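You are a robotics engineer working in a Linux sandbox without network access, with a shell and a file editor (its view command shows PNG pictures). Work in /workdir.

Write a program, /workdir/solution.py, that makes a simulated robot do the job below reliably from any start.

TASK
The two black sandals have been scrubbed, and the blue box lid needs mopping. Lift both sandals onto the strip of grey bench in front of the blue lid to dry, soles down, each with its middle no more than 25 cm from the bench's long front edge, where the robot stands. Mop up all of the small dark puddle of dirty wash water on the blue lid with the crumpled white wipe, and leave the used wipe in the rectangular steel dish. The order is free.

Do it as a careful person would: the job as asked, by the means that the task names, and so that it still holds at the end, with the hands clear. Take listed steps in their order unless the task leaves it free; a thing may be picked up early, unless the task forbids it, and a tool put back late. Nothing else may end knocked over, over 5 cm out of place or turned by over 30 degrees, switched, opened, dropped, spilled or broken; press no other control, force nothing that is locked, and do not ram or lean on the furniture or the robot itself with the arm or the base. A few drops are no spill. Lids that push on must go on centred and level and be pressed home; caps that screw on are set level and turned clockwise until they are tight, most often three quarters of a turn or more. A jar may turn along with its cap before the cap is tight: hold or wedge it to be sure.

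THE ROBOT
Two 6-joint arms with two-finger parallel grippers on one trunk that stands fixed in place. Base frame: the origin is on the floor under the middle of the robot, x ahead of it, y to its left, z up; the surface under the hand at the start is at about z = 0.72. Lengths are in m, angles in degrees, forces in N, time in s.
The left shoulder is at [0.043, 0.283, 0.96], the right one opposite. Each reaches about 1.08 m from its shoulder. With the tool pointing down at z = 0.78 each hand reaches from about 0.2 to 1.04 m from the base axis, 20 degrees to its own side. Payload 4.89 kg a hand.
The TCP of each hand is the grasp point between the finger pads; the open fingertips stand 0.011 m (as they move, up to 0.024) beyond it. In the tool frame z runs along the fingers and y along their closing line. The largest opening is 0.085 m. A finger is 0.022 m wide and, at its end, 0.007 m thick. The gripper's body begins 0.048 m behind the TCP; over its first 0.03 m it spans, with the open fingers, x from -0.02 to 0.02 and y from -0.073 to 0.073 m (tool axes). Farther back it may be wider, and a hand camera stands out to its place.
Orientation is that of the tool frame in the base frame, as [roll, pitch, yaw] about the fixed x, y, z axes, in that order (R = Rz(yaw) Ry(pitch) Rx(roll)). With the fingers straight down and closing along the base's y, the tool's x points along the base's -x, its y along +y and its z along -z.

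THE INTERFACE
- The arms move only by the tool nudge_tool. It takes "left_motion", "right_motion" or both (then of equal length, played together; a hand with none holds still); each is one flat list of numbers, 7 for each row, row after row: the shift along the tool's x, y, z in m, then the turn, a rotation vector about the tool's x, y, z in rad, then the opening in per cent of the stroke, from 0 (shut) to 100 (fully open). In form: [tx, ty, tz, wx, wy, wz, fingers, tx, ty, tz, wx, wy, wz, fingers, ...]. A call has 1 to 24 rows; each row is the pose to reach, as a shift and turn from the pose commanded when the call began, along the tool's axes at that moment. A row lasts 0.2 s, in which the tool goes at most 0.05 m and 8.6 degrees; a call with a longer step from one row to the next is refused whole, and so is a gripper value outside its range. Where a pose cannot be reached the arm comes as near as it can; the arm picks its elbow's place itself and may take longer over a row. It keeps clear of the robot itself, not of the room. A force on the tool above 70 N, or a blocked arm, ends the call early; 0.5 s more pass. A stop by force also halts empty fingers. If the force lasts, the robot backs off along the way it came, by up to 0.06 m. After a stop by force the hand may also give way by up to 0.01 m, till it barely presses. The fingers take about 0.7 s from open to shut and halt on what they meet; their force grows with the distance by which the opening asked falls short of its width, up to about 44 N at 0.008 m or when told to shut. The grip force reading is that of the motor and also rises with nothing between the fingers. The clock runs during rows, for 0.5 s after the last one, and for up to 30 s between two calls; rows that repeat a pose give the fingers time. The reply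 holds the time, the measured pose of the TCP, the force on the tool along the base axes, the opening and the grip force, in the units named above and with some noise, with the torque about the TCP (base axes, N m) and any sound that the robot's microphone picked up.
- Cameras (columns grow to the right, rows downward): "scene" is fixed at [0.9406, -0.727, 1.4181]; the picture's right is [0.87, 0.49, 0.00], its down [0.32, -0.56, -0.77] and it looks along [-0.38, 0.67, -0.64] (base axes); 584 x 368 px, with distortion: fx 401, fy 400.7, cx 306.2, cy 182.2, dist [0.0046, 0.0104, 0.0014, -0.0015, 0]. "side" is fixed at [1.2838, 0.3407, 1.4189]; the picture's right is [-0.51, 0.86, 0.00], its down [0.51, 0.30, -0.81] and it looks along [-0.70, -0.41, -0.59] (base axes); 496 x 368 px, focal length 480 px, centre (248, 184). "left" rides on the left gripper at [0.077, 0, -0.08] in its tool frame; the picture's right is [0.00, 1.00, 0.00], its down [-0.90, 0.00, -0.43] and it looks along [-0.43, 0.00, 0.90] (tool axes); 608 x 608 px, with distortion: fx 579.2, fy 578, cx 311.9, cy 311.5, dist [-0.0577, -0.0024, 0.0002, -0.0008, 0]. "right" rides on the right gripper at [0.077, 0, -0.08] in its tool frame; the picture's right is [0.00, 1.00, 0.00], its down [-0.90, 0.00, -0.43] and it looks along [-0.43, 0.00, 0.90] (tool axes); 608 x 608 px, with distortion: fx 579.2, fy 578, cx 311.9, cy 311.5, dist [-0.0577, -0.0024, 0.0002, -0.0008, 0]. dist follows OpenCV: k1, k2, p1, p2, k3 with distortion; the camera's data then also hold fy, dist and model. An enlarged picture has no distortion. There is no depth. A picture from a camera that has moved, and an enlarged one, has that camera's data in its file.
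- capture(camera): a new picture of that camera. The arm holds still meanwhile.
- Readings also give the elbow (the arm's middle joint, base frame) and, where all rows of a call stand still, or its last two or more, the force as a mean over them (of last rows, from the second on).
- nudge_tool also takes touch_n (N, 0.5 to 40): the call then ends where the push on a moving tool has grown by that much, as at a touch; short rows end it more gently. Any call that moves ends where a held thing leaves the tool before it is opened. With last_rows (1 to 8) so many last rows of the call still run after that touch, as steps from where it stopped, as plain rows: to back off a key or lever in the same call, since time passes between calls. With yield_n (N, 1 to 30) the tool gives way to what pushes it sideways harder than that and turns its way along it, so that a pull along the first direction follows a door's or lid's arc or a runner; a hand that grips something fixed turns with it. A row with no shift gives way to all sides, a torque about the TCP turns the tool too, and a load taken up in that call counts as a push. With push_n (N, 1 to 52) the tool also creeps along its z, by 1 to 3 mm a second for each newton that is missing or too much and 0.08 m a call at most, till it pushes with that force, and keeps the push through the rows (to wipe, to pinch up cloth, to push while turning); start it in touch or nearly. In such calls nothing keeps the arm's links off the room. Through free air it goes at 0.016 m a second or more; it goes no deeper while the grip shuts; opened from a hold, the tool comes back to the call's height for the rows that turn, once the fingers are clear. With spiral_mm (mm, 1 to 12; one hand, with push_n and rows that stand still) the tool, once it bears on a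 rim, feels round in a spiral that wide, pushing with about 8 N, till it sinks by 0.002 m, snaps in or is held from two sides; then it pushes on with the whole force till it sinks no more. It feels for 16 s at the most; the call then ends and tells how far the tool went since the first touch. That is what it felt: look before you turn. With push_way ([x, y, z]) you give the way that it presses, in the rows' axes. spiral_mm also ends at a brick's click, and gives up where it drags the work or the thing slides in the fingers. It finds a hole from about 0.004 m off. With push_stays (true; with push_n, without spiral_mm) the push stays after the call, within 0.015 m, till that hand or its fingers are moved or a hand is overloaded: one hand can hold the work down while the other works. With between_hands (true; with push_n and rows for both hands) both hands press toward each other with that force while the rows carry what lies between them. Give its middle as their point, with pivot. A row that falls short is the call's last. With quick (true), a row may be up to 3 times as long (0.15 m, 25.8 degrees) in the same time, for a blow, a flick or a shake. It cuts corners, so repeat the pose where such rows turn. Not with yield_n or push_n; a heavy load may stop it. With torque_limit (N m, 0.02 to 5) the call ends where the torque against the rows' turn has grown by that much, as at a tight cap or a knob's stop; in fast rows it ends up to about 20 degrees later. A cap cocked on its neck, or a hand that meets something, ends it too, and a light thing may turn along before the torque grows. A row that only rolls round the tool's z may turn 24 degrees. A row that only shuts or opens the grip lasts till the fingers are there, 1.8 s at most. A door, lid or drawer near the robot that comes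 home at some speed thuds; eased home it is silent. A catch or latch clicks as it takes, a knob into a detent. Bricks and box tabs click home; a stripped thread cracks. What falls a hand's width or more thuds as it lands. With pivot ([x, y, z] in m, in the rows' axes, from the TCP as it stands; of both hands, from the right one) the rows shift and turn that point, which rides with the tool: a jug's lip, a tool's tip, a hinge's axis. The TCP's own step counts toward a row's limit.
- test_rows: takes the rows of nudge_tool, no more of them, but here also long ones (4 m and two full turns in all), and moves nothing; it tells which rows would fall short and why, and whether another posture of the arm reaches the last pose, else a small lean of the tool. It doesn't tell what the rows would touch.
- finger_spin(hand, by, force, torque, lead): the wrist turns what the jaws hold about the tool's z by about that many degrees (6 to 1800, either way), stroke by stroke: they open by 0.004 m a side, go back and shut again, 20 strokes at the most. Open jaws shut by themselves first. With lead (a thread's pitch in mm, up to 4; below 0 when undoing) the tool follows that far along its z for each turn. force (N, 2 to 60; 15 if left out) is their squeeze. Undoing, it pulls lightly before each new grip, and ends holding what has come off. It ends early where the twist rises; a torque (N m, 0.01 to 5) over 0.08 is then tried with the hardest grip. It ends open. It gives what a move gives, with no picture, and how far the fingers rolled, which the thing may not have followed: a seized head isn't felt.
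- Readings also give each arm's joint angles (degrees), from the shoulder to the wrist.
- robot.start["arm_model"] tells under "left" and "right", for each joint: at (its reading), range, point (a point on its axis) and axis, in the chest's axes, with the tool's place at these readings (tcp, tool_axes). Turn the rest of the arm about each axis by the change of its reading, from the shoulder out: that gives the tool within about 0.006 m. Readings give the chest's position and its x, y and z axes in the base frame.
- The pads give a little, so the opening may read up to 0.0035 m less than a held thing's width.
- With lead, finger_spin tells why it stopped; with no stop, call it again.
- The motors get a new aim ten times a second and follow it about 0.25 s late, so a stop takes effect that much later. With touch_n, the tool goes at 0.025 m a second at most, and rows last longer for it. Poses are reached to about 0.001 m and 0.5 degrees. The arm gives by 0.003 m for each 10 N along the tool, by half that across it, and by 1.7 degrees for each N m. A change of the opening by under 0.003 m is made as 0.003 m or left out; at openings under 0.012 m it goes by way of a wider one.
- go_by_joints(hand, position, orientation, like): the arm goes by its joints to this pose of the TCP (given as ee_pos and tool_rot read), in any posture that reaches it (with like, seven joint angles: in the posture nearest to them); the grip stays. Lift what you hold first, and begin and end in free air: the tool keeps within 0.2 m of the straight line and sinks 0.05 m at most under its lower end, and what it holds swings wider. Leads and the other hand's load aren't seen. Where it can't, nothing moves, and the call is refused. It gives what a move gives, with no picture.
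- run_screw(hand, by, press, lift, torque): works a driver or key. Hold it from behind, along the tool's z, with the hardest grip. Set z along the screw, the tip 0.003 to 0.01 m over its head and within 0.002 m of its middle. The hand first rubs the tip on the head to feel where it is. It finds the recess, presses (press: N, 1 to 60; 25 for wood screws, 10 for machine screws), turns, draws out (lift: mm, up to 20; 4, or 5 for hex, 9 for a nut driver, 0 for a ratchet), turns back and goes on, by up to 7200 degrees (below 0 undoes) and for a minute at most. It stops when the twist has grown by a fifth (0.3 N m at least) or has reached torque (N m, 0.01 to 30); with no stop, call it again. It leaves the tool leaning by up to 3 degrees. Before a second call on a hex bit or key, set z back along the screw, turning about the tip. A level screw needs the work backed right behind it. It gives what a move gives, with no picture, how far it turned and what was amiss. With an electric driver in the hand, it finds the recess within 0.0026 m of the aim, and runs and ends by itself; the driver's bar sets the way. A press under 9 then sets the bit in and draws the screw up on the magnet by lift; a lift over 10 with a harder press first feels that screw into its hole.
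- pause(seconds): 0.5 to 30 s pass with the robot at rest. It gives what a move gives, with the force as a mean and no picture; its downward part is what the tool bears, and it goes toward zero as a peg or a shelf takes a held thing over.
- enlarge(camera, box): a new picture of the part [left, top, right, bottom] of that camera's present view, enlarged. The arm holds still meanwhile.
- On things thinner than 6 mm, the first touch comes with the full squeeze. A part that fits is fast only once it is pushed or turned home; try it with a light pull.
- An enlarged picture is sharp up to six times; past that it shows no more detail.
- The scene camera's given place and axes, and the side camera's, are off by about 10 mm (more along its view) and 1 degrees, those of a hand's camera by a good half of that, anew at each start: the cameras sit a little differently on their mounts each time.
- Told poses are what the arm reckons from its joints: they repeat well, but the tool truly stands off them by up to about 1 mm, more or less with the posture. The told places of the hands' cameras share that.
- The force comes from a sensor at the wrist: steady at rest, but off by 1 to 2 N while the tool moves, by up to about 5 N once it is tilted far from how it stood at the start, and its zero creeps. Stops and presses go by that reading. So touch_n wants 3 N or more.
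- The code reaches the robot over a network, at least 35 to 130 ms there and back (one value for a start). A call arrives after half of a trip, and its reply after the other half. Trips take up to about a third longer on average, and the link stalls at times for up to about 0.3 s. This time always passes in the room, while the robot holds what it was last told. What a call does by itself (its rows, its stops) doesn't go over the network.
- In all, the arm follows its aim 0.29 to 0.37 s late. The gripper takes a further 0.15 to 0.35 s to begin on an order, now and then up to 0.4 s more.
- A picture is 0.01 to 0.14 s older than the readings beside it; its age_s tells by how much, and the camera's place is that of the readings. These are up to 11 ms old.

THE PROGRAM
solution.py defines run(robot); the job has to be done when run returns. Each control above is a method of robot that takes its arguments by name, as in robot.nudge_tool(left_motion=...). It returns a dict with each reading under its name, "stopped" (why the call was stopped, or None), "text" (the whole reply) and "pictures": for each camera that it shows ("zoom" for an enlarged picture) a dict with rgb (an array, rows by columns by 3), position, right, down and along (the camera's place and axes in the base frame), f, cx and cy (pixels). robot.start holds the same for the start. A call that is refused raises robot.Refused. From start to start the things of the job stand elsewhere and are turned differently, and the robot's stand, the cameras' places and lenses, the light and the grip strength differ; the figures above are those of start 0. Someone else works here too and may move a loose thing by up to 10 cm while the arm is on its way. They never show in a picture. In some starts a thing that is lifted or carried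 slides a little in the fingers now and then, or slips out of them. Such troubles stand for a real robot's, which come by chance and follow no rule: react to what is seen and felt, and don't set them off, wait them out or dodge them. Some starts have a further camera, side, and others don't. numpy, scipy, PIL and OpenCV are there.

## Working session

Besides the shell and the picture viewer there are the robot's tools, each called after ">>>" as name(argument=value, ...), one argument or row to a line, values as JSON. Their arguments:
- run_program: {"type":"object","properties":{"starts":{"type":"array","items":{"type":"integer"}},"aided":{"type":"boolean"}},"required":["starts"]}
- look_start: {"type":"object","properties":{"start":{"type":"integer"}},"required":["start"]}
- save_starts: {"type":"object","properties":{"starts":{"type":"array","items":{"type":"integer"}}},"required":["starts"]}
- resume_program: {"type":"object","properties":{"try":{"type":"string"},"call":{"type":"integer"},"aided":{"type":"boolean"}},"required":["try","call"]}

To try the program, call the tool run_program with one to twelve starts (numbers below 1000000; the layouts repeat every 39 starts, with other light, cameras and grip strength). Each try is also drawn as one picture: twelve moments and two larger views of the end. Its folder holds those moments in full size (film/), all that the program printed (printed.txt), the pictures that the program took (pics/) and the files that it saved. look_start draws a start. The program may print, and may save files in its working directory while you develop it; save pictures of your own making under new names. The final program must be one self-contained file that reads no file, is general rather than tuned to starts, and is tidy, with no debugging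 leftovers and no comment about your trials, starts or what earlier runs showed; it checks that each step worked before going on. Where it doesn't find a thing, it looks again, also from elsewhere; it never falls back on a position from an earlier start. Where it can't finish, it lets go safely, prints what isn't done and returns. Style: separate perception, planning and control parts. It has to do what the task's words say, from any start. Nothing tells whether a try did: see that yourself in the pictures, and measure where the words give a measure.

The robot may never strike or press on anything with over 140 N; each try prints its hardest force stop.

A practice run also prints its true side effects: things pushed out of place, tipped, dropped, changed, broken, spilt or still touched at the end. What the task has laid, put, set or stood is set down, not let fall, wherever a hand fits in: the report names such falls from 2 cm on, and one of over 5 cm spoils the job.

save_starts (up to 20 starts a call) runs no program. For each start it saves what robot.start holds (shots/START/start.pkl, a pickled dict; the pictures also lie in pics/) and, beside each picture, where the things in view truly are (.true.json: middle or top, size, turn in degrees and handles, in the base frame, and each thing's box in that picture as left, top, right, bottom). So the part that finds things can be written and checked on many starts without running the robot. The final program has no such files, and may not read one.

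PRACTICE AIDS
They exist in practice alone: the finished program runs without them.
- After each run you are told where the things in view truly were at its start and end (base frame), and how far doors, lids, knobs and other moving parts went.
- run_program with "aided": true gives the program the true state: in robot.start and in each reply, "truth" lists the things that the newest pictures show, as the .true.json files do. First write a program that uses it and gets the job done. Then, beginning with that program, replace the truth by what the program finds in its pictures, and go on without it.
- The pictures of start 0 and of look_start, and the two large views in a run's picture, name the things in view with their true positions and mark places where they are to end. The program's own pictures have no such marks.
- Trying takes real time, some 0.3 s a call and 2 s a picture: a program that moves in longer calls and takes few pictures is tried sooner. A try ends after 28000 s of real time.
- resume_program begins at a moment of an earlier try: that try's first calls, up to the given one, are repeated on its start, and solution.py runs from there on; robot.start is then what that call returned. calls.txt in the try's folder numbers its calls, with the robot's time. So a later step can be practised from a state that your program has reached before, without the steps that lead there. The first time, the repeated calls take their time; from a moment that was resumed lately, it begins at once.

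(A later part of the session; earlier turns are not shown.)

```bash
cd /workdir; cat src/1a_view.py src/1b_things.py
```

```text
# ------------------------------------------------------------------------------------------------
# Perception
# ------------------------------------------------------------------------------------------------

@dataclass
class Grid:
    """A raster on the bench: rows run along x, columns along y."""
    low: np.ndarray
    shape: tuple
    cell: float

    @classmethod
    def around(cls, centre, half_size, cell):
        half = np.round(np.broadcast_to(half_size, 2) / cell).astype(int)
        return cls(np.asarray(centre[:2]) - half * cell, tuple(2 * half + 1), cell)

    def points(self, height=0.0):
        xy = self.place(np.stack(np.indices(self.shape), -1))
        return np.dstack([xy, np.full(self.shape, TOP + height)])

    def place(self, index):
        return self.low + np.asarray(index) * self.cell

    def index(self, points):
        return (np.asarray(points)[..., :2] - self.low) / self.cell

    def sample(self, raster, points):
        index = np.moveaxis(self.index(points), -1, 0)
        return ndimage.map_coordinates(raster, index, order=1, mode="nearest")

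    def fill(self, outline, margin=0.0):
        mask = np.zeros(self.shape, np.uint8)
        cv2.fillPoly(mask, [np.round(self.index(outline)[:, ::-1]).astype(np.int32)], 1)
        return (cv2.dilate(mask, self.disc(margin)) if margin else mask) > 0

    def disc(self, radius):
        size = 2 * max(1, round(radius / self.cell)) + 1
        return cv2.getStructuringElement(cv2.MORPH_ELLIPSE, (size, size))


WORKSPACE = Grid.around((0.68, -0.02), (0.56, 0.78), 0.004)
PUDDLE_DEPTH = 0.0005
MOUNT_SPREAD = np.repeat([0.006, 0.008], 3)     # how far a camera may sit off its told place: m, rad


class View:
    """A picture of a hand's camera. mount: that camera's shift and turn from its told place."""

    def __init__(self, picture, mount):
        self.rgb = picture["rgb"].astype(np.float32)
        self.picture = picture
        self.mount = mount
        self.told_axes = np.c_[picture["right"], picture["down"], picture["along"]]

    def frame(self, mount=None):
        mount = self.mount if mount is None else mount
        return (self.picture["position"] + self.told_axes @ mount[:3],
                self.told_axes @ Rotation.from_rotvec(mount[3:]).as_matrix())

    def project(self, points, mount=None):
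        origin, axes = self.frame(mount)
        local = (points - origin) @ axes
        depth = np.maximum(local[..., 2], 1e-3)
        x, y = np.clip(local[..., 0] / depth, -1, 1), np.clip(local[..., 1] / depth, -1, 1)
        lens = self.picture
        k1, k2, p1, p2, k3 = lens.get("dist", np.zeros(5))
        r2 = x * x + y * y
        radial = 1 + r2 * (k1 + r2 * (k2 + r2 * k3))
        u = x * radial + 2 * p1 * x * y + p2 * (r2 + 2 * x * x)
        v = y * radial + 2 * p2 * x * y + p1 * (r2 + 2 * y * y)
        return np.stack([lens["f"] * u + lens["cx"], lens.get("fy", lens["f"]) * v + lens["cy"]], -1)

    def shows(self, pixels):
        """Which pixels lie in the picture and clear of the open fingers in its lower corners."""
        u, v = pixels[..., 0] / self.rgb.shape[1], pixels[..., 1] / self.rgb.shape[0]
        inside = (abs(u - 0.5) < 0.495) & (abs(v - 0.5) < 0.495)
        return inside & ~((v > 0.63) & (abs(u - 0.513) > 0.26))

    def colours(self, pixels, blur=0.7):
        pixels = pixels.astype(np.float32)
        smooth = cv2.GaussianBlur(self.rgb, (0, 0), blur)
        return cv2.remap(smooth, pixels[..., 0], pixels[..., 1], cv2.INTER_LINEAR,
                         borderMode=cv2.BORDER_REPLICATE) + 1.0

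    def field(self, cell=0.004):
        """A grid that covers what the picture shows of the bench."""
        origin, axes = self.frame()
        distance = (TOP - origin[2]) / axes[2, 2]
        return Grid.around(origin + distance * axes[:, 2], 0.05 + 0.7 * distance, cell)

    def flatten(self, grid, height=0.0):
        """The picture laid out on the grid at this height, and the cells that it shows."""
        pixels = self.project(grid.points(height))
        pixels_a_cell = grid.cell * self.picture["f"] / (self.frame()[0][2] - TOP)
        return self.colours(pixels, max(0.7, 0.35 * pixels_a_cell)), self.shows(pixels)


def blobs(mask):
    """The connected parts of a mask, largest first."""
    labels, _ = ndimage.label(mask)
    sizes = np.bincount(labels.ravel())[1:]
    return (labels == label + 1 for label in np.argsort(-sizes))


def morph(mask, operation, kernel):
    return cv2.morphologyEx(mask.astype(np.uint8), operation, kernel) > 0


def is_blue(image):
    red, green, blue = np.moveaxis(image, -1, 0)
    return (blue > 1.7 * red) & (blue > 1.3 * green) & (blue - red > 45)


def find_lid(views):
    """The corners of the blue lid, or None."""
    blue = np.zeros(WORKSPACE.shape, bool)
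    for view in views:
        image, shown = view.flatten(WORKSPACE)
        blue |= is_blue(image) & shown
    lid = next(blobs(morph(blue, cv2.MORPH_OPEN, WORKSPACE.disc(0.008))), None)
    if lid is None or lid.sum() * WORKSPACE.cell ** 2 < 0.04:
        return None
    return WORKSPACE.place(cv2.boxPoints(cv2.minAreaRect(np.argwhere(lid).astype(np.float32))))


def puddle_likeness(image, shown):
    """0 to 1: dirty water takes more of the lid's blue than of its green, and is not black."""
    lid = is_blue(image) & shown
    if lid.sum() < 50:
        return np.zeros(shown.shape)
    red, green, blue = np.moveaxis(image / np.median(image[lid], axis=0), -1, 0)
    tinted = np.clip((0.93 - blue / green) / 0.12, 0, 1)
    dimmed = np.clip((0.85 - blue) / 0.15, 0, 1)
    teal = np.clip((green / red - 0.58) / 0.1, 0, 1)
    return tinted * dimmed * teal * shown


def find_puddle(views, lid):
    """The puddle's middle, or None."""
    grid = Grid.around(lid.mean(axis=0), np.ptp(lid, axis=0) / 2, 0.002)
    total, count = np.zeros(grid.shape), np.zeros(grid.shape)
    for view in views:
        image, shown = view.flatten(grid)
        total += puddle_likeness(image, shown)
        count += shown
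    likeness = cv2.GaussianBlur(total / np.maximum(count, 1) * grid.fill(lid), (0, 0), 0.008 / grid.cell)
    if likeness.max() < 0.4:
        return None
    peak = np.unravel_index(likeness.argmax(), grid.shape)
    blob = next(part for part in blobs(likeness > 0.5 * likeness.max()) if part[peak])
    return grid.place(np.argwhere(blob).mean(axis=0))


def puddle_outline(view, near):
    """Base-frame points round the puddle's edge as this view places it, or None."""
    grid = Grid.around(near, 0.065, 0.0005)
    image, shown = view.flatten(grid)
    core = morph(puddle_likeness(image, shown) > 0.5, cv2.MORPH_OPEN, grid.disc(0.003))
    core = next(blobs(core), None)
    if core is None or core.sum() * grid.cell ** 2 < 3e-4:
        return None
    blueness = cv2.GaussianBlur(image[..., 2] - image[..., 1], (0, 0), 1.0)
    ring = morph(core, cv2.MORPH_DILATE, grid.disc(0.006))
    level = (np.median(blueness[core]) + np.median(blueness[ring & ~core])) / 2
    puddle = next(blobs(ring & (blueness < level)))
    edge = max(cv2.findContours(puddle.astype(np.uint8), cv2.RETR_EXTERNAL, cv2.CHAIN_APPROX_NONE)[0],
               key=len)[::4, 0, ::-1]
    if not shown[tuple(edge.T)].all():
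        return None
    return np.c_[grid.place(edge), np.full(len(edge), TOP)]


def fit_mount(views, near):
    """The camera's mount that makes its views of the puddle agree, or None where they don't."""
    seen = [(view, edge) for view in views if (edge := puddle_outline(view, near)) is not None]
    if len(seen) < 4:
        return None
    rays = [(edge - view.frame()[0]) @ view.frame()[1] for view, edge in seen]

    def shape_terms(offsets):
        angles = np.arctan2(offsets[:, 1], offsets[:, 0])[:, None] * np.arange(1, 10)
        return np.c_[np.ones(len(angles)), np.cos(angles), np.sin(angles)]

    def edge_points(mount):
        points = []
        for (view, _), ray in zip(seen, rays):
            origin, axes = view.frame(mount)
            ray = ray @ axes.T
            points.append((origin + ray * (TOP + PUDDLE_DEPTH - origin[2]) / ray[:, 2:])[:, :2])
        return points

    def scatter(mount):
        middles = np.array([points.mean(axis=0) for points in edge_points(mount)])
        return np.r_[(middles - middles.mean(axis=0)).ravel() / 0.001, mount / MOUNT_SPREAD]

    rough = least_squares(scatter, np.zeros(6), x_scale=0.01).x
    middle = np.vstack(edge_points(rough)).mean(axis=0)

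    def misfit(values):
        offsets = np.vstack(edge_points(values[:6])) - middle
        radial = np.hypot(*offsets.T) - shape_terms(offsets) @ values[6:]
        return np.r_[radial / 0.0004, values[:6] / MOUNT_SPREAD]

    start = np.r_[rough, 0.02, np.zeros(18)]
    fit = least_squares(misfit, start, x_scale=0.01, loss="cauchy")
    return fit.x[:6] if np.median(abs(fit.fun)) < 2 else None


def find_front_edge(views, lid):
    """The bench's front edge as a flat pose: abreast of the lid's middle, its yaw across the bench."""
    middle = lid.mean(axis=0)
    grid = Grid.around((0.3, middle[1]), (0.2, 0.3), 0.002)
    total, count = np.zeros(grid.shape), np.zeros(grid.shape)
    for view in views:
        image, shown = view.flatten(grid)
        step = ndimage.correlate1d(np.log(image[..., 1] + 10), [-1, -1, -1, 0, 1, 1, 1], axis=0) / 3
        shown = ndimage.binary_erosion(shown, iterations=4)
        total += np.clip(step, -0.2, 0.5) * shown
        count += shown
    steps = total / np.maximum(count, 1)
    along = np.c_[np.zeros(100), np.linspace(-0.28, 0.28, 100), np.zeros(100)]
    lines = list(itertools.product(np.arange(0.12, lid[:, 0].min() - 0.15, 0.002), [middle[1]],
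                                   np.arange(-10, 10.1, 0.5)))
    scores = grid.sample(steps, np.array([placed(along, line) for line in lines])).mean(axis=1)
    return np.array(lines[scores.argmax()]) if scores.max() > 0.1 else None


@dataclass
class Bench:
    """The lid's corners and the bench's front edge."""
    lid: np.ndarray
    front: np.ndarray

    def local(self, points):
        """How far behind the front edge these places lie, and how far left of the lid's middle."""
        offsets = np.asarray(points)[..., :2] - self.front[:2]
        return offsets @ heading(self.front[2])[:2], offsets @ heading(self.front[2] + 90)[:2]

    def inset(self, points):
        """How far these places lie inside the outline of bench and lid. Behind, both end together."""
        depth, left = self.local(points)
        lid_depth, lid_left = self.local(self.lid)
        beside_lid = np.maximum(lid_left.max() - left, lid_depth.min() - 0.04 - depth)
        return np.min([depth, np.sort(lid_depth)[2] - depth, beside_lid], axis=0)

    def covers(self, points, margin=-0.02):
        return self.inset(points) > margin


def local_mean(raster, mask, blur):
    """The mean of the raster's masked cells round each cell; it fades to 0 far from them."""
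    weight = mask.astype(np.float32).reshape(mask.shape + (1,) * (raster.ndim - 2))
    return (cv2.GaussianBlur(raster * weight, (0, 0), blur)
            / (cv2.GaussianBlur(weight, (0, 0), blur).reshape(weight.shape) + 0.01))


def surface_contrast(view, grid, lid):
    """Log colour of each cell against the bare lid or bench round it, and the cells shown."""
    image, shown = view.flatten(grid)
    colour = np.log(image + 10)
    on_lid = grid.fill(lid)
    border = morph(on_lid, cv2.MORPH_GRADIENT, grid.disc(0.014))
    blue = is_blue(image)
    over_bench = grid.points()[..., 0] < lid[:, 0].max()
    grey = ~blue & (np.ptp(colour, axis=-1) < 0.45) & (image[..., 1] > 60) & over_bench
    contrasts = []
    for bare in (on_lid & blue & shown, ~on_lid & grey & shown):
        if bare.sum() < 100:
            contrasts.append(np.ones_like(colour))
            continue
        plain = np.median(colour[bare], axis=0)
        contrast = colour - plain
        for limit in (0.25, 0.15):
            calm = bare & (abs(contrast).max(axis=-1) < limit)
            contrast = colour - plain - local_mean(colour - plain, calm, 0.05 / grid.cell)
        contrasts.append(contrast)
    like_lid = abs(contrasts[0]).max(axis=-1) < abs(contrasts[1]).max(axis=-1)
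    return np.where(np.where(border, like_lid, on_lid)[..., None], *contrasts), shown


def covered(contrast, shown, grid):
    """Cells where something lies on the lid or the bench."""
    odd = (abs(contrast.mean(axis=-1)) > 0.2) | (np.ptp(contrast, axis=-1) > 0.25)
    return ndimage.binary_fill_holes(morph(odd & shown, cv2.MORPH_CLOSE, grid.disc(0.008)))


def find_clutter(views, bench):
    """Cells of the workspace that are covered in every view that shows them."""
    seen, bare = np.zeros((2, *WORKSPACE.shape), bool)
    for view in views:
        contrast, shown = surface_contrast(view, WORKSPACE, bench.lid)
        seen |= shown
        bare |= shown & ~covered(contrast, shown, WORKSPACE)
    clutter = seen & ~bare & bench.covers(WORKSPACE.points(), 0.02)
    return morph(clutter, cv2.MORPH_OPEN, WORKSPACE.disc(0.004))


class SandalShape:
    """A slide sandal: x toward the toe, origin under its middle; left and right differ by a skew."""
    SOLE = np.array([  # x, half width, skew
        [-0.135, 0.0046, -0.001], [-0.132, 0.015, -0.001], [-0.122, 0.029, -0.001],
        [-0.105, 0.0384, -0.001], [-0.08, 0.0412, -0.001], [-0.04, 0.0416, -0.002],
        [0.0, 0.046, -0.003], [0.045, 0.052, -0.0025], [0.08, 0.0494, -0.0004],
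        [0.105, 0.041, 0.0013], [0.122, 0.0296, 0.004], [0.132, 0.0137, 0.004], [0.135, 0.003, 0.004]])
    SOLE_TOP = 0.022
    GOOD_FIT = 0.7
    STRAP = np.array([  # x, half width, skew, height
        [-0.0385, 0.0465, -0.0017, 0.0794], [-0.005, 0.0485, -0.0028, 0.0745],
        [0.04, 0.0538, -0.0023, 0.0625], [0.078, 0.0535, -0.0004, 0.051]])

    def __init__(self):
        x = np.interp(np.linspace(0, 12, 37), np.arange(13), self.SOLE[:, 0])
        half, skew = PchipInterpolator(self.SOLE[:, 0], self.SOLE[:, 1:])(x).T
        parts = [np.vstack([np.c_[x, side * half, np.full(37, z), skew][rows]
                            for side in (1, -1) for z in (0.001, self.SOLE_TOP)])
                 for rows in (slice(0, 16), slice(15, 37))]
        angle = np.linspace(0, np.pi, 25)
        across, rise = np.sign(np.cos(angle)) * abs(np.cos(angle)) ** 0.8, abs(np.sin(angle)) ** 0.8
        arches = [np.c_[np.full(25, at), width * across,
                        self.SOLE_TOP + (height - self.SOLE_TOP) * rise, np.full(25, shift)]
                  for at, width, shift, height in self.STRAP]
        parts += [np.vstack(pair) for pair in zip(arches, arches[1:])]
        self.vertices = np.vstack(parts)
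        self.parts = np.split(np.arange(len(self.vertices)), np.cumsum([len(p) for p in parts])[:-1])
        self.outline = np.r_[np.c_[x, half, 0 * x], np.c_[x, -half, 0 * x][::-1]]

    @staticmethod
    def posed(vertices, state):
        """state: x, y, yaw and handedness from -1 to 1."""
        return placed(vertices[:, :3] + state[3] * vertices[:, 3:] * [0, 1, 0], state)

    def silhouette(self, view, state):
        """Model points on the outline that this view shows, with their pixels and outward normals."""
        pixels = view.project(self.posed(self.vertices, state)).astype(np.float32)
        hulls = []
        for part in self.parts:
            first = part[cv2.convexHull(pixels[part], returnPoints=False)[:, 0]]
            sides = pixels[np.roll(first, -1)] - pixels[first]
            lengths = np.hypot(*sides.T) + 1e-6
            hulls.append((first, lengths, sides[:, ::-1] * [1, -1] / lengths[:, None]))
        samples = []
        for first, lengths, normals in hulls:
            ends = np.r_[0, np.cumsum(lengths)]
            steps = np.arange(0, ends[-1], 6.0)
            side = np.searchsorted(ends, steps, "right") - 1
            share = ((steps - ends[side]) / lengths[side])[:, None]
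            a, b = first[side], np.roll(first, -1)[side]
            points = self.vertices[a] * (1 - share) + self.vertices[b] * share
            places = pixels[a] * (1 - share) + pixels[b] * share
            keep = view.shows(places)
            for other, _, outward in hulls:
                if other is not first:
                    keep &= ((places[:, None] - pixels[other]) * outward).sum(-1).max(axis=1) > 0.3
            samples.append(np.c_[points, places, normals[side]][keep])
        samples = np.vstack(samples)
        return samples[:, :4], samples[:, 4:6], samples[:, 6:]


SANDAL = SandalShape()


def dark_edges(view, pixels, normals, reach):
    """Along each normal: the offset in pixels of the best step from dark to light, and its strength."""
    offsets = np.arange(-reach - 4, reach + 4.1, 0.5)
    light = view.colours(pixels[:, None] + normals[:, None] * offsets[:, None])[..., 1:].mean(axis=-1)
    kernel = np.r_[-np.ones(6), 0, np.ones(6)] / 6
    level = ndimage.correlate1d(light, abs(kernel) / 2, axis=1)
    strength = (ndimage.correlate1d(light, kernel, axis=1) / (level + 25))[:, 8:-8]
    slope = ndimage.gaussian_filter1d(light, 1.5, axis=1, order=1)[:, 8:-8]
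    slope[abs(np.arange(slope.shape[1]) - strength.argmax(axis=1)[:, None]) > 4] = -np.inf
    return offsets[8:-8][slope.argmax(axis=1)], strength.max(axis=1)


def fit_sandal(view, guess):
    """The sandal's state fitted to its outline, and the share of outline that the picture bears out."""
    state = np.r_[guess[:3], 0.0]
    scale = view.picture["f"] / np.linalg.norm(view.frame()[0] - [*state[:2], TOP + 0.03])
    for reach in (0.02, 0.012, 0.006, 0.004, 0.003):
        points, pixels, normals = SANDAL.silhouette(view, state)
        if len(points) < 40:
            return state, 0.0
        offsets, strength = dark_edges(view, pixels, normals, max(3, round(reach * scale)))
        clear = strength > 0.25
        match = points[clear], (pixels + normals * offsets[:, None])[clear], normals[clear] / scale

        def misfit(trial, points, edges, normals, start=state, tolerance=reach / 5):
            gaps = ((view.project(SANDAL.posed(points, trial)) - edges) * normals).sum(axis=1)
            return np.r_[gaps / tolerance, (trial - start)[:3] / [0.05, 0.05, 30], trial[3] / 0.7]

        state = least_squares(misfit, state, x_scale=[0.001, 0.001, 0.5, 0.5], loss="cauchy", args=match).x
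    state[3] = np.clip(state[3], -1, 1)
    sharp = np.where(points[:, 2] > 0.01, 1.0, 0.1)       # the sole's lower edge fades into its shadow
    return state, np.average(clear & (abs(offsets) < 0.002 * scale), weights=sharp)


def share_shown(view, outline):
    return view.shows(view.project(outline)).mean()


def find_sandals(view, bench):
    """States of the sandals that this view shows lying sole down on the bench or the lid."""
    grid = view.field()
    image, shown = view.flatten(grid, SANDAL.SOLE_TOP)
    green = image[..., 1]
    dark = np.clip((0.75 - green / np.percentile(green[shown], 70)) / 0.25, 0, 1) * ~is_blue(image) * shown
    patch = Grid.around((0, 0), 0.17, grid.cell)
    yaws = np.arange(0, 360, 10)
    scores = []
    for yaw in yaws:
        body = patch.fill(placed(SANDAL.outline, (0, 0, yaw)))
        front = body & (patch.points() @ heading(yaw) > SANDAL.STRAP[0, 0])
        rim = body & ~morph(body, cv2.MORPH_ERODE, patch.disc(0.008))
        ring = morph(body, cv2.MORPH_DILATE, patch.disc(0.02)) & ~body
        scores.append(cv2.filter2D(dark, -1, 0.6 * front / front.sum() + 0.4 * rim / rim.sum() - ring / ring.sum()))
    best, best_yaw = np.max(scores, axis=0) * bench.covers(grid.points()), yaws[np.argmax(scores, axis=0)]
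    found = []
    for _ in range(4):
        peak = np.unravel_index(best.argmax(), best.shape)
        if best[peak] < 0.3:
            break
        guess = np.r_[grid.place(peak), best_yaw[peak]]
        ahead = heading(guess[2])[:2]
        state, quality = max((fit_sandal(view, guess + [*(shift * ahead), turn])
                              for turn in (0, 180) for shift in (-0.03, 0, 0.03)), key=lambda fit: fit[1])
        if (quality > SANDAL.GOOD_FIT and share_shown(view, placed(SANDAL.outline, state)) > 0.6
                and all(apart(state, other) > 0.08 for other in found)):
            found.append(state)
            guess = state
        best[grid.fill(placed(SANDAL.outline * 1.4, guess))] = 0
    return found


DISH_HALF = np.array([0.065, 0.045])
DISH_HEIGHT = 0.018
DISH_GOOD_FIT = 0.33
WIPE_HALF = np.array([0.09, 0.06])


def rectangle(half):
    return np.array([[1, 1, 0], [-1, 1, 0], [-1, -1, 0], [1, -1, 0]]) * [*half, 0]


def edge_field(view, grid):
    """Colourless edges at the rim's height, as complex numbers: twice their angle, a capped strength."""
    image, shown = view.flatten(grid, DISH_HEIGHT)
    light = np.log(image[..., 1] + 10)
    slope = (cv2.Sobel(light, -1, 0, 1) + 1j * cv2.Sobel(light, -1, 1, 0)) / 8
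    field = slope ** 2 / (abs(slope) ** 2 + 0.04 ** 2)
    return field * ndimage.binary_erosion(shown) * (np.ptp(np.log(image + 10), axis=-1) < 0.5)


def rim_scores(field, grid, poses, beyond):
    """For each flat pose: how well the dish's rim, above all its weakest side, follows outermost edges."""
    along = np.linspace(-0.7, 0.7, 10)
    turn = np.exp(1j * np.radians(poses[:, 2:]))

    def edges(normal, outset):
        line = normal * (1 + 1j * along)
        line = (line.real * DISH_HALF[0] + 1j * line.imag * DISH_HALF[1] + normal * outset) * turn
        values = grid.sample(field, np.stack([poses[:, :1] + line.real, poses[:, 1:2] + line.imag], -1))
        return (values * np.conj(normal * turn) ** 2).real.mean(axis=1)

    sides = [edges(normal, -0.001) - 0.5 * np.maximum(edges(normal, beyond), 0) for normal in (1, 1j, -1, -1j)]
    return np.sort(sides, axis=0).T @ [0.4, 0.3, 0.15, 0.15]


def find_dish(view, bench, sandals):
    """The flat pose of the dish and how clearly it shows, or None."""
    grid = view.field()
    field = ndimage.gaussian_filter(edge_field(view, grid), 0.7)
    likely = (ndimage.uniform_filter(abs(field), round(0.15 / grid.cell)) > 0.06) & bench.covers(grid.points())
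    for sandal in sandals:
        likely &= ~grid.fill(placed(SANDAL.outline, sandal), 0.035)
    cells = np.argwhere(likely[::2, ::2]) * 2
    if not len(cells):
        return None
    poses = np.array([[x, y, yaw] for x, y in grid.place(cells) for yaw in range(0, 180, 9)])
    rough = poses[np.concatenate([rim_scores(field, grid, part, 0.009) for part in np.array_split(poses, 12)]).argmax()]
    grid = Grid.around(rough, 0.11, 0.0008)
    shifts = np.arange(-0.015, 0.0151, 0.001)
    poses = rough + np.array(list(itertools.product(shifts, shifts, np.arange(-9, 9.1, 1.5))))
    scores = rim_scores(ndimage.gaussian_filter(edge_field(view, grid), 1.0), grid, poses, 0.004)
    return (poses[scores.argmax()], scores.max()) if scores.max() > 0.2 else None


def find_wipes(view, bench, outlines):
    """Flat pose, pale area and wholeness of each pale thing of a wipe's size outside these outlines."""
    grid = view.field()
    contrast, shown = surface_contrast(view, grid, bench.lid)
    image, _ = view.flatten(grid)
    usable = shown & bench.covers(grid.points(), 0.01)
    for outline in outlines:
        usable &= ~grid.fill(outline, 0.012)
    pale = (contrast[..., 0] > 0.17) & (np.ptp(np.log(image + 10), axis=-1) < 0.4)
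    things = morph(covered(contrast, usable, grid) | (pale & usable), cv2.MORPH_OPEN, grid.disc(0.008))
    found = []
    for thing in itertools.islice(blobs(things), 6):
        area = (thing & pale).sum() * grid.cell ** 2
        if area > 0.002 and thing.sum() * grid.cell ** 2 < 0.035:
            places = grid.place(np.argwhere(thing))
            axes = np.linalg.eigh(np.cov(places.T))[1]
            middle = axes @ np.percentile(places @ axes, [1, 99], axis=0).mean(axis=0)
            whole = shown[ndimage.binary_dilation(thing, iterations=2)].all()
            found.append((np.r_[middle, bearing(axes[:, 1])], area, whole))
    return found


class WaterGauge:
    """Tells how wet the lid is by comparing pictures from one pose with the first one taken there."""
    FAINTEST, DEEPEST = 0.06, 0.55      # loss of log blue under a film and under standing water

    def __init__(self, view, grid, lid):
        self.grid = grid
        image, shown = view.flatten(grid)
        self.usable = morph(grid.fill(lid) & shown, cv2.MORPH_ERODE, grid.disc(0.01))
        water = morph(puddle_likeness(image, self.usable) > 0.4, cv2.MORPH_OPEN, grid.disc(0.003))
        water = morph(ndimage.binary_fill_holes(water), cv2.MORPH_DILATE, grid.disc(0.006))
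        bare = self.usable & ~water & is_blue(image)
        blue = np.log(image[..., 2])
        plain = np.median(blue[bare]) if bare.any() else 0.0
        self.dry = np.where(water, plain + local_mean(blue - plain, bare, 0.014 / grid.cell), blue)
        self.clarity = (bare | water).mean()

    def wetness(self, view):
        """For each cell, from 0 (dry) to 1 (standing water)."""
        loss = cv2.GaussianBlur(self.dry - np.log(view.flatten(self.grid)[0][..., 2]), (0, 0), 0.8)
        loss -= np.percentile(loss[self.usable], 35)
        shade = 0.0
        for limit in (0.15, 0.08, 0.04):
            shade = local_mean(loss, self.usable & (abs(loss - shade) < limit), 0.016 / self.grid.cell)
        loss -= shade
        return np.minimum(loss / self.DEEPEST, 1) * (loss > self.FAINTEST) * self.usable
```

```bash
cd /workdir; cat dev/p2.py dev/layouts.py dev/lib.py dev/mont.py; cat runs/026_start3/log.txt | head -12
```

```text
import glob as _g,sys,time
for _f in sorted(_g.glob('src/[012]*.py')):exec(compile(open(_f).read(),_f,'exec'))
sys.path.insert(0,'dev');from layouts import layout;from mont import mont
np.set_printoptions(precision=3,suppress=True,linewidth=200)
ims=[]
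for k in map(int,sys.argv[1:]) if sys.argv[1:] else range(26):
    T=layout(k);o=np.array(T['bench front']['top'][:2])-[.378,.12];P=WORKSPACE.points()[...,:2]-o
    cl=np.zeros(WORKSPACE.shape,bool)
    for x,y,r in((.918,.08,.055),(.93,.192,.025),(.885,.342,.05),(.61,-.62,.04),(.75,-.66,.05)):cl|=np.hypot(P[...,0]-x,P[...,1]-y)<r
    cl|=(abs(P[...,0]-.72)<.09)&(abs(P[...,1]-.4)<.008);cl|=(abs(P[...,0]-.44)<.016)&(abs(P[...,1]-.5)<.078)
    bench=Bench(np.array([[.6,-.15],[.6,.45],[.99,.45],[.99,-.15]])+o,np.r_[o+[.24,.15],0])
    S=[np.r_[T[n]['centre'][:2],T[n]['yaw'],h] for n,h in(('black right sandal',1),('black left sandal',-1))]
    d=T['steel dish for used swabs'];d=np.r_[d['centre'][:2],d['yaw']];w=np.r_[o+[.757,-.394],84]
    fixed=[placed(rectangle(DISH_HALF),d),placed(rectangle(WIPE_HALF),w),placed(rectangle((.025,.025)),[*(o+[.681,.03]),0])]
    Z=2;im=cv2.resize((255-80*cl).astype('u1'),None,fx=Z/1.5,fy=Z/1.5);im=np.dstack([im]*3)
    def draw(pts,c):cv2.polylines(im,[(WORKSPACE.index(pts)[:,::-1]*Z/1.5).astype('i4')],True,c,1)
    for f in fixed+[bench.lid]:draw(f,(200,100,0))
    out='%d'%k
    for i in np.argsort([s[0] for s in S]):
        for it in range(6):
            s=S[i];room=Room(cl,fixed+[placed(SANDAL.outline,S[1-i])]);g=plan_grasp(s,bench,room);draw(placed(SANDAL.outline,s),(0,0,0) if it==0 else(0,0,255))
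            if g is None:
                pl=plan_tow(s,bench,room)
                if pl is None:out+=' NOTOW';break
                h,press,sh=pl;end=(press.position+press.axes[:,2]*SHUT_TIP-[*s[:2],0])@heading(s[2]);end=.1 if end>0 else -.09;S[i]=towed(s,end,.75*sh)
                out+=' tow(%s %s t%d %d %.2f)'%(h[0],'toe' if end>0 else 'heel',press.tilt,bearing(sh),np.linalg.norm(sh));continue
            goal=plan_goal(s,g,bench,room);r=None if goal is None else plan_route(s,goal,g,bench,room)
            out+=' LIFT(%s %d l%d) %s'%(g.hand[0],g.turn,g.lean,'NONE' if r is None else goal[:3])
            if r is not None:S[i]=goal;draw(placed(SANDAL.outline,r[1]),(200,200,200));draw(placed(SANDAL.outline,goal),(0,160,0))
            break
    print(out);ims.append(im[:330,60:470][::-1,::-1])
mont(ims,'view/a.png',5,.9)
import json,glob,numpy as np
def layout(k):
    T={}
    for f in glob.glob('shots/%d/pics/*.true.json'%k):
        for x in json.load(open(f))['things']:T[x['name']]=x
    return T
if __name__=='__main__':
  for k in range(26):
    T=layout(k);o=np.array(T['bench front']['top'][:2])-[.378,.12]
    def p(n):
        t=T.get(n);return '   -   ' if t is None else '%.3f %.3f %4d'%(t['centre'][0],t['centre'][1],t.get('yaw',0))
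    print('%2d'%k,o.round(2),'R',p('black right sandal'),'| L',p('black left sandal'),'| D',p('steel dish for used swabs'),'| W',p('white wipe'))
import glob as _g
for _f in sorted(_g.glob('src/[01]*.py')):exec(compile(open(_f).read(),_f,'exec'))
import pickle,sys,glob,time
sys.path.insert(0,'dev');from mont import mont
np.set_printoptions(precision=4,suppress=True,linewidth=170)
def load(d):
    V=pickle.load(open(d+'/views.pkl','rb'));M={h:np.zeros(6) for h in SIDES}
    return [(tag,h,View(p,M[h]),{t['name']:t for t in tr}) for tag,h,p,tr in V],M
def load2(d):
    V,M,B,extra=pickle.load(open(d+'/views2.pkl','rb'));out=[];T={}
    for tag,h,p,tr in V:
        p=dict(p);p['rgb']=cv2.imdecode(p['rgb'],1);T=dict(T);T.update({t['name']:t for t in tr})
        out.append((tag,h,View(p,M[h]),T))
    return out,Bench(*B[:2]),B[2],extra
import sys, cv2, numpy as np, os
def mont(paths,out,cols=3,scale=1.0,labels=None):
    ims=[]
    for i,p in enumerate(paths):
        im=cv2.imread(p) if isinstance(p,str) else p
        if im is None: continue
        if scale!=1: im=cv2.resize(im,None,fx=scale,fy=scale,interpolation=cv2.INTER_AREA if scale<1 else cv2.INTER_CUBIC)
        im=im.copy()
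        cv2.putText(im,str(labels[i]) if labels else (p[-28:] if isinstance(p,str) else str(i)),(4,14),0,0.5,(0,255,255),1)
        ims.append(im)
    h=max(i.shape[0] for i in ims); w=max(i.shape[1] for i in ims)
    rows=(len(ims)+cols-1)//cols
    M=np.zeros((rows*h,cols*w,3),np.uint8)
    for k,im in enumerate(ims):
        M[k//cols*h:k//cols*h+im.shape[0],k%cols*w:k%cols*w+im.shape[1]]=im
    cv2.imwrite(out,M)
if __name__=='__main__':
    mont(sys.argv[4:],sys.argv[1],int(sys.argv[2]),float(sys.argv[3]))
toe 118 15 ok1 dz0 F[ 1. -0.  0.] w58/24 F[-0. -0.  7.] t0 f0 [ 2. -1.  0.] | w59 F[5. 1. 2.] t0 f0 t0 f0 [2. 0.] 0
toe 114 15 ok1 dz0 F[ 0. -1. -0.] w59/23 F[ 2. -1.  4.] t0 f0 [ 5. -3.  0.] | w58 F[ 2.  0. -2.] t1 f0 t0 f0 [ 6. -2.] 0
toe 122 15 ok1 dz0 F[ 1. -0.  0.] w58/24 F[ 4. -2.  4.] t0 f0 [ 1. -1.  0.] | w55 F[ 1. -1.  0.] t0 f0 t0 f0 [0. 0.] 0
toe 118 0 ok1 dz0 F[0. 0. 1.] w58/24 F[1. 2. 5.] t0 f0 [ 3. -1.  0.] | w57 F[ 1.  1. -1.] t0 f0 t0 f0 [ 3. -1.] 0
toe 118 30 ok1 dz0 F[ 2. -1. -1.] w58/24 F[ 2. -2.  4.] t0 f0 [ 3. -2. -1.] | w57 F[ 1. -2. -2.] t1 f0 t0 f0 [ 2. -3.] -1
toe 116 10 ok1 dz0 F[ 1. -0.  0.] w59/27 F[ 1. -2.  7.] t0 f0 [ 2. -1.  0.] | w58 F[ 2. -0. -1.] t0 f0 t0 f0 [ 3. -1.] 0
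waist x-53.0 h11 l15 turn180 | dz1 F[1. 2. 2.] w60/25 | t9 f-4 | t9 f-3
waist x-49.0 h9 l15 turn180 | dz0 F[0. 2. 4.] w60/26 | t1 f24 | t0 f27
waist x-52.5 h15 l5 turn180 | dz1 F[2. 2. 2.] w60/23 | t0 f24 | t0 f27
waist x-52.5 h11 l15 turn180 | dz0 F[0. 2. 2.] w60/27 | t0 f23 | t1 f25
waist x-53.0 h11 l15 turn180 | dz0 F[1. 2. 2.] w59/26 | t1 f24 | t3 f17
waist x-57.5 h9 l5 turn180 | dz0 F[-0.  0.  1.] w60/25 | t1 f21 | t0 f26
```

```bash
cd /workdir; python3 dev/layouts.py; ls runs/026_start3 runs/026_start3/film
```

```text
 0 [0. 0.] R 0.716 0.209  136 | L 0.901 -0.095  173 | D 0.364 -0.240  131 | W 0.759 -0.385    0
 1 [0.   0.05] R 0.716 0.259  136 | L 0.878 -0.019 -141 | D 0.445 -0.390  103 | W 0.759 -0.335    0
 2 [0.05 0.1 ] R 0.766 0.309  136 | L 0.948 0.029 -162 | D 0.559 -0.404  -22 | W 0.809 -0.285    0
 3 [0.05 0.1 ] R 0.766 0.309  136 | L 0.980 -0.052  128 | D 0.515 -0.150 -150 | W 0.809 -0.285    0
 4 [0.   0.05] R 0.716 0.259  136 | L 0.893 -0.045 -166 | D 0.578 -0.354  153 | W 0.759 -0.335    0
 5 [0.  0.1] R 0.716 0.309  136 | L 0.906 0.017  -25 | D 0.383 -0.106   -6 | W 0.759 -0.285    0
 6 [0.   0.05] R 0.716 0.259  136 | L 0.890 -0.044  163 | D 0.453 -0.202  -54 | W 0.759 -0.335    0
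 7 [0.   0.05] R 0.716 0.259  136 | L 0.837 -0.037   26 | D 0.582 -0.284   49 | W 0.759 -0.335    0
 8 [0.   0.05] R 0.716 0.259  136 | L 0.813 -0.058   -6 | D 0.655 -0.254  173 | W 0.759 -0.335    0
 9 [0. 0.] R 0.716 0.209  136 | L 0.960 -0.142  -43 | D 0.504 -0.277   48 | W 0.759 -0.385    0
10 [0.05 0.1 ] R 0.766 0.310  136 | L 0.945 0.027 -175 | D 0.476 -0.358   73 | W 0.809 -0.285    0
11 [0.   0.05] R 0.716 0.259  136 | L 0.895 -0.065  175 | D 0.465 -0.467   44 | W 0.759 -0.335    0
12 [0. 0.] R 0.716 0.209  136 | L 0.930 -0.248  114 | D 0.567 -0.507   18 | W 0.759 -0.385    0
13 [0. 0.] R 0.716 0.209  136 | L 0.841 -0.081 -155 | D 0.552 -0.455   12 | W 0.759 -0.385    0
14 [0.   0.05] R 0.716 0.259  136 | L 0.899 -0.058  172 | D 0.487 -0.284  138 | W 0.759 -0.335    0
15 [0.   0.05] R 0.716 0.259  136 | L 0.873 -0.029  146 | D 0.521 -0.441   39 | W 0.759 -0.335    0
16 [0.  0.1] R 0.716 0.309  136 | L 0.907 0.009  168 | D 0.396 -0.208 -133 | W 0.759 -0.285    0
17 [0.  0.1] R 0.731 0.323  -92 | L 0.913 -0.038  119 | D 0.507 -0.263  -48 | W 0.759 -0.285    0
18 [0.   0.05] R 0.716 0.259  136 | L 0.896 -0.014  141 | D 0.498 -0.095 -156 | W 0.759 -0.335    0
19 [0.   0.05] R 0.716 0.259  136 | L 0.906 -0.045  166 | D 0.462 -0.067  -14 | W 0.759 -0.335    0
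20 [0.   0.05] R 0.716 0.259  136 | L 0.911 -0.026   -4 | D 0.624 -0.291   18 | W 0.759 -0.335    0
21 [0. 0.] R 0.716 0.209  136 | L 0.809 -0.068  -93 | D 0.423 -0.144  152 | W 0.759 -0.385    0
22 [0.05 0.05] R 0.766 0.259  136 | L 0.925 -0.042 -170 | D 0.515 -0.340  -58 | W 0.809 -0.335    0
23 [0.05 0.1 ] R 0.766 0.309  136 | L 0.944 -0.002   -9 | D 0.408 -0.225  -16 | W 0.809 -0.285    0
24 [0. 0.] R 0.716 0.209  136 | L 0.885 -0.075 -170 | D 0.548 -0.294  141 | W 0.759 -0.385    0
25 [0.   0.05] R 0.716 0.259  136 | L 0.948 -0.074   90 | D 0.444 -0.293  150 | W 0.759 -0.335    0
runs/026_start3:
calls.txt
film
film.png
log.txt
pics
printed.txt
solution.py

runs/026_start3/film:
00_0s.png
01_23s.png
02_58s.png
03_81s.png
04_104s.png
05_147s.png
06_184s.png
07_258s.png
08_320s.png
09_397s.png
10_545s.png
11_593s.png
```

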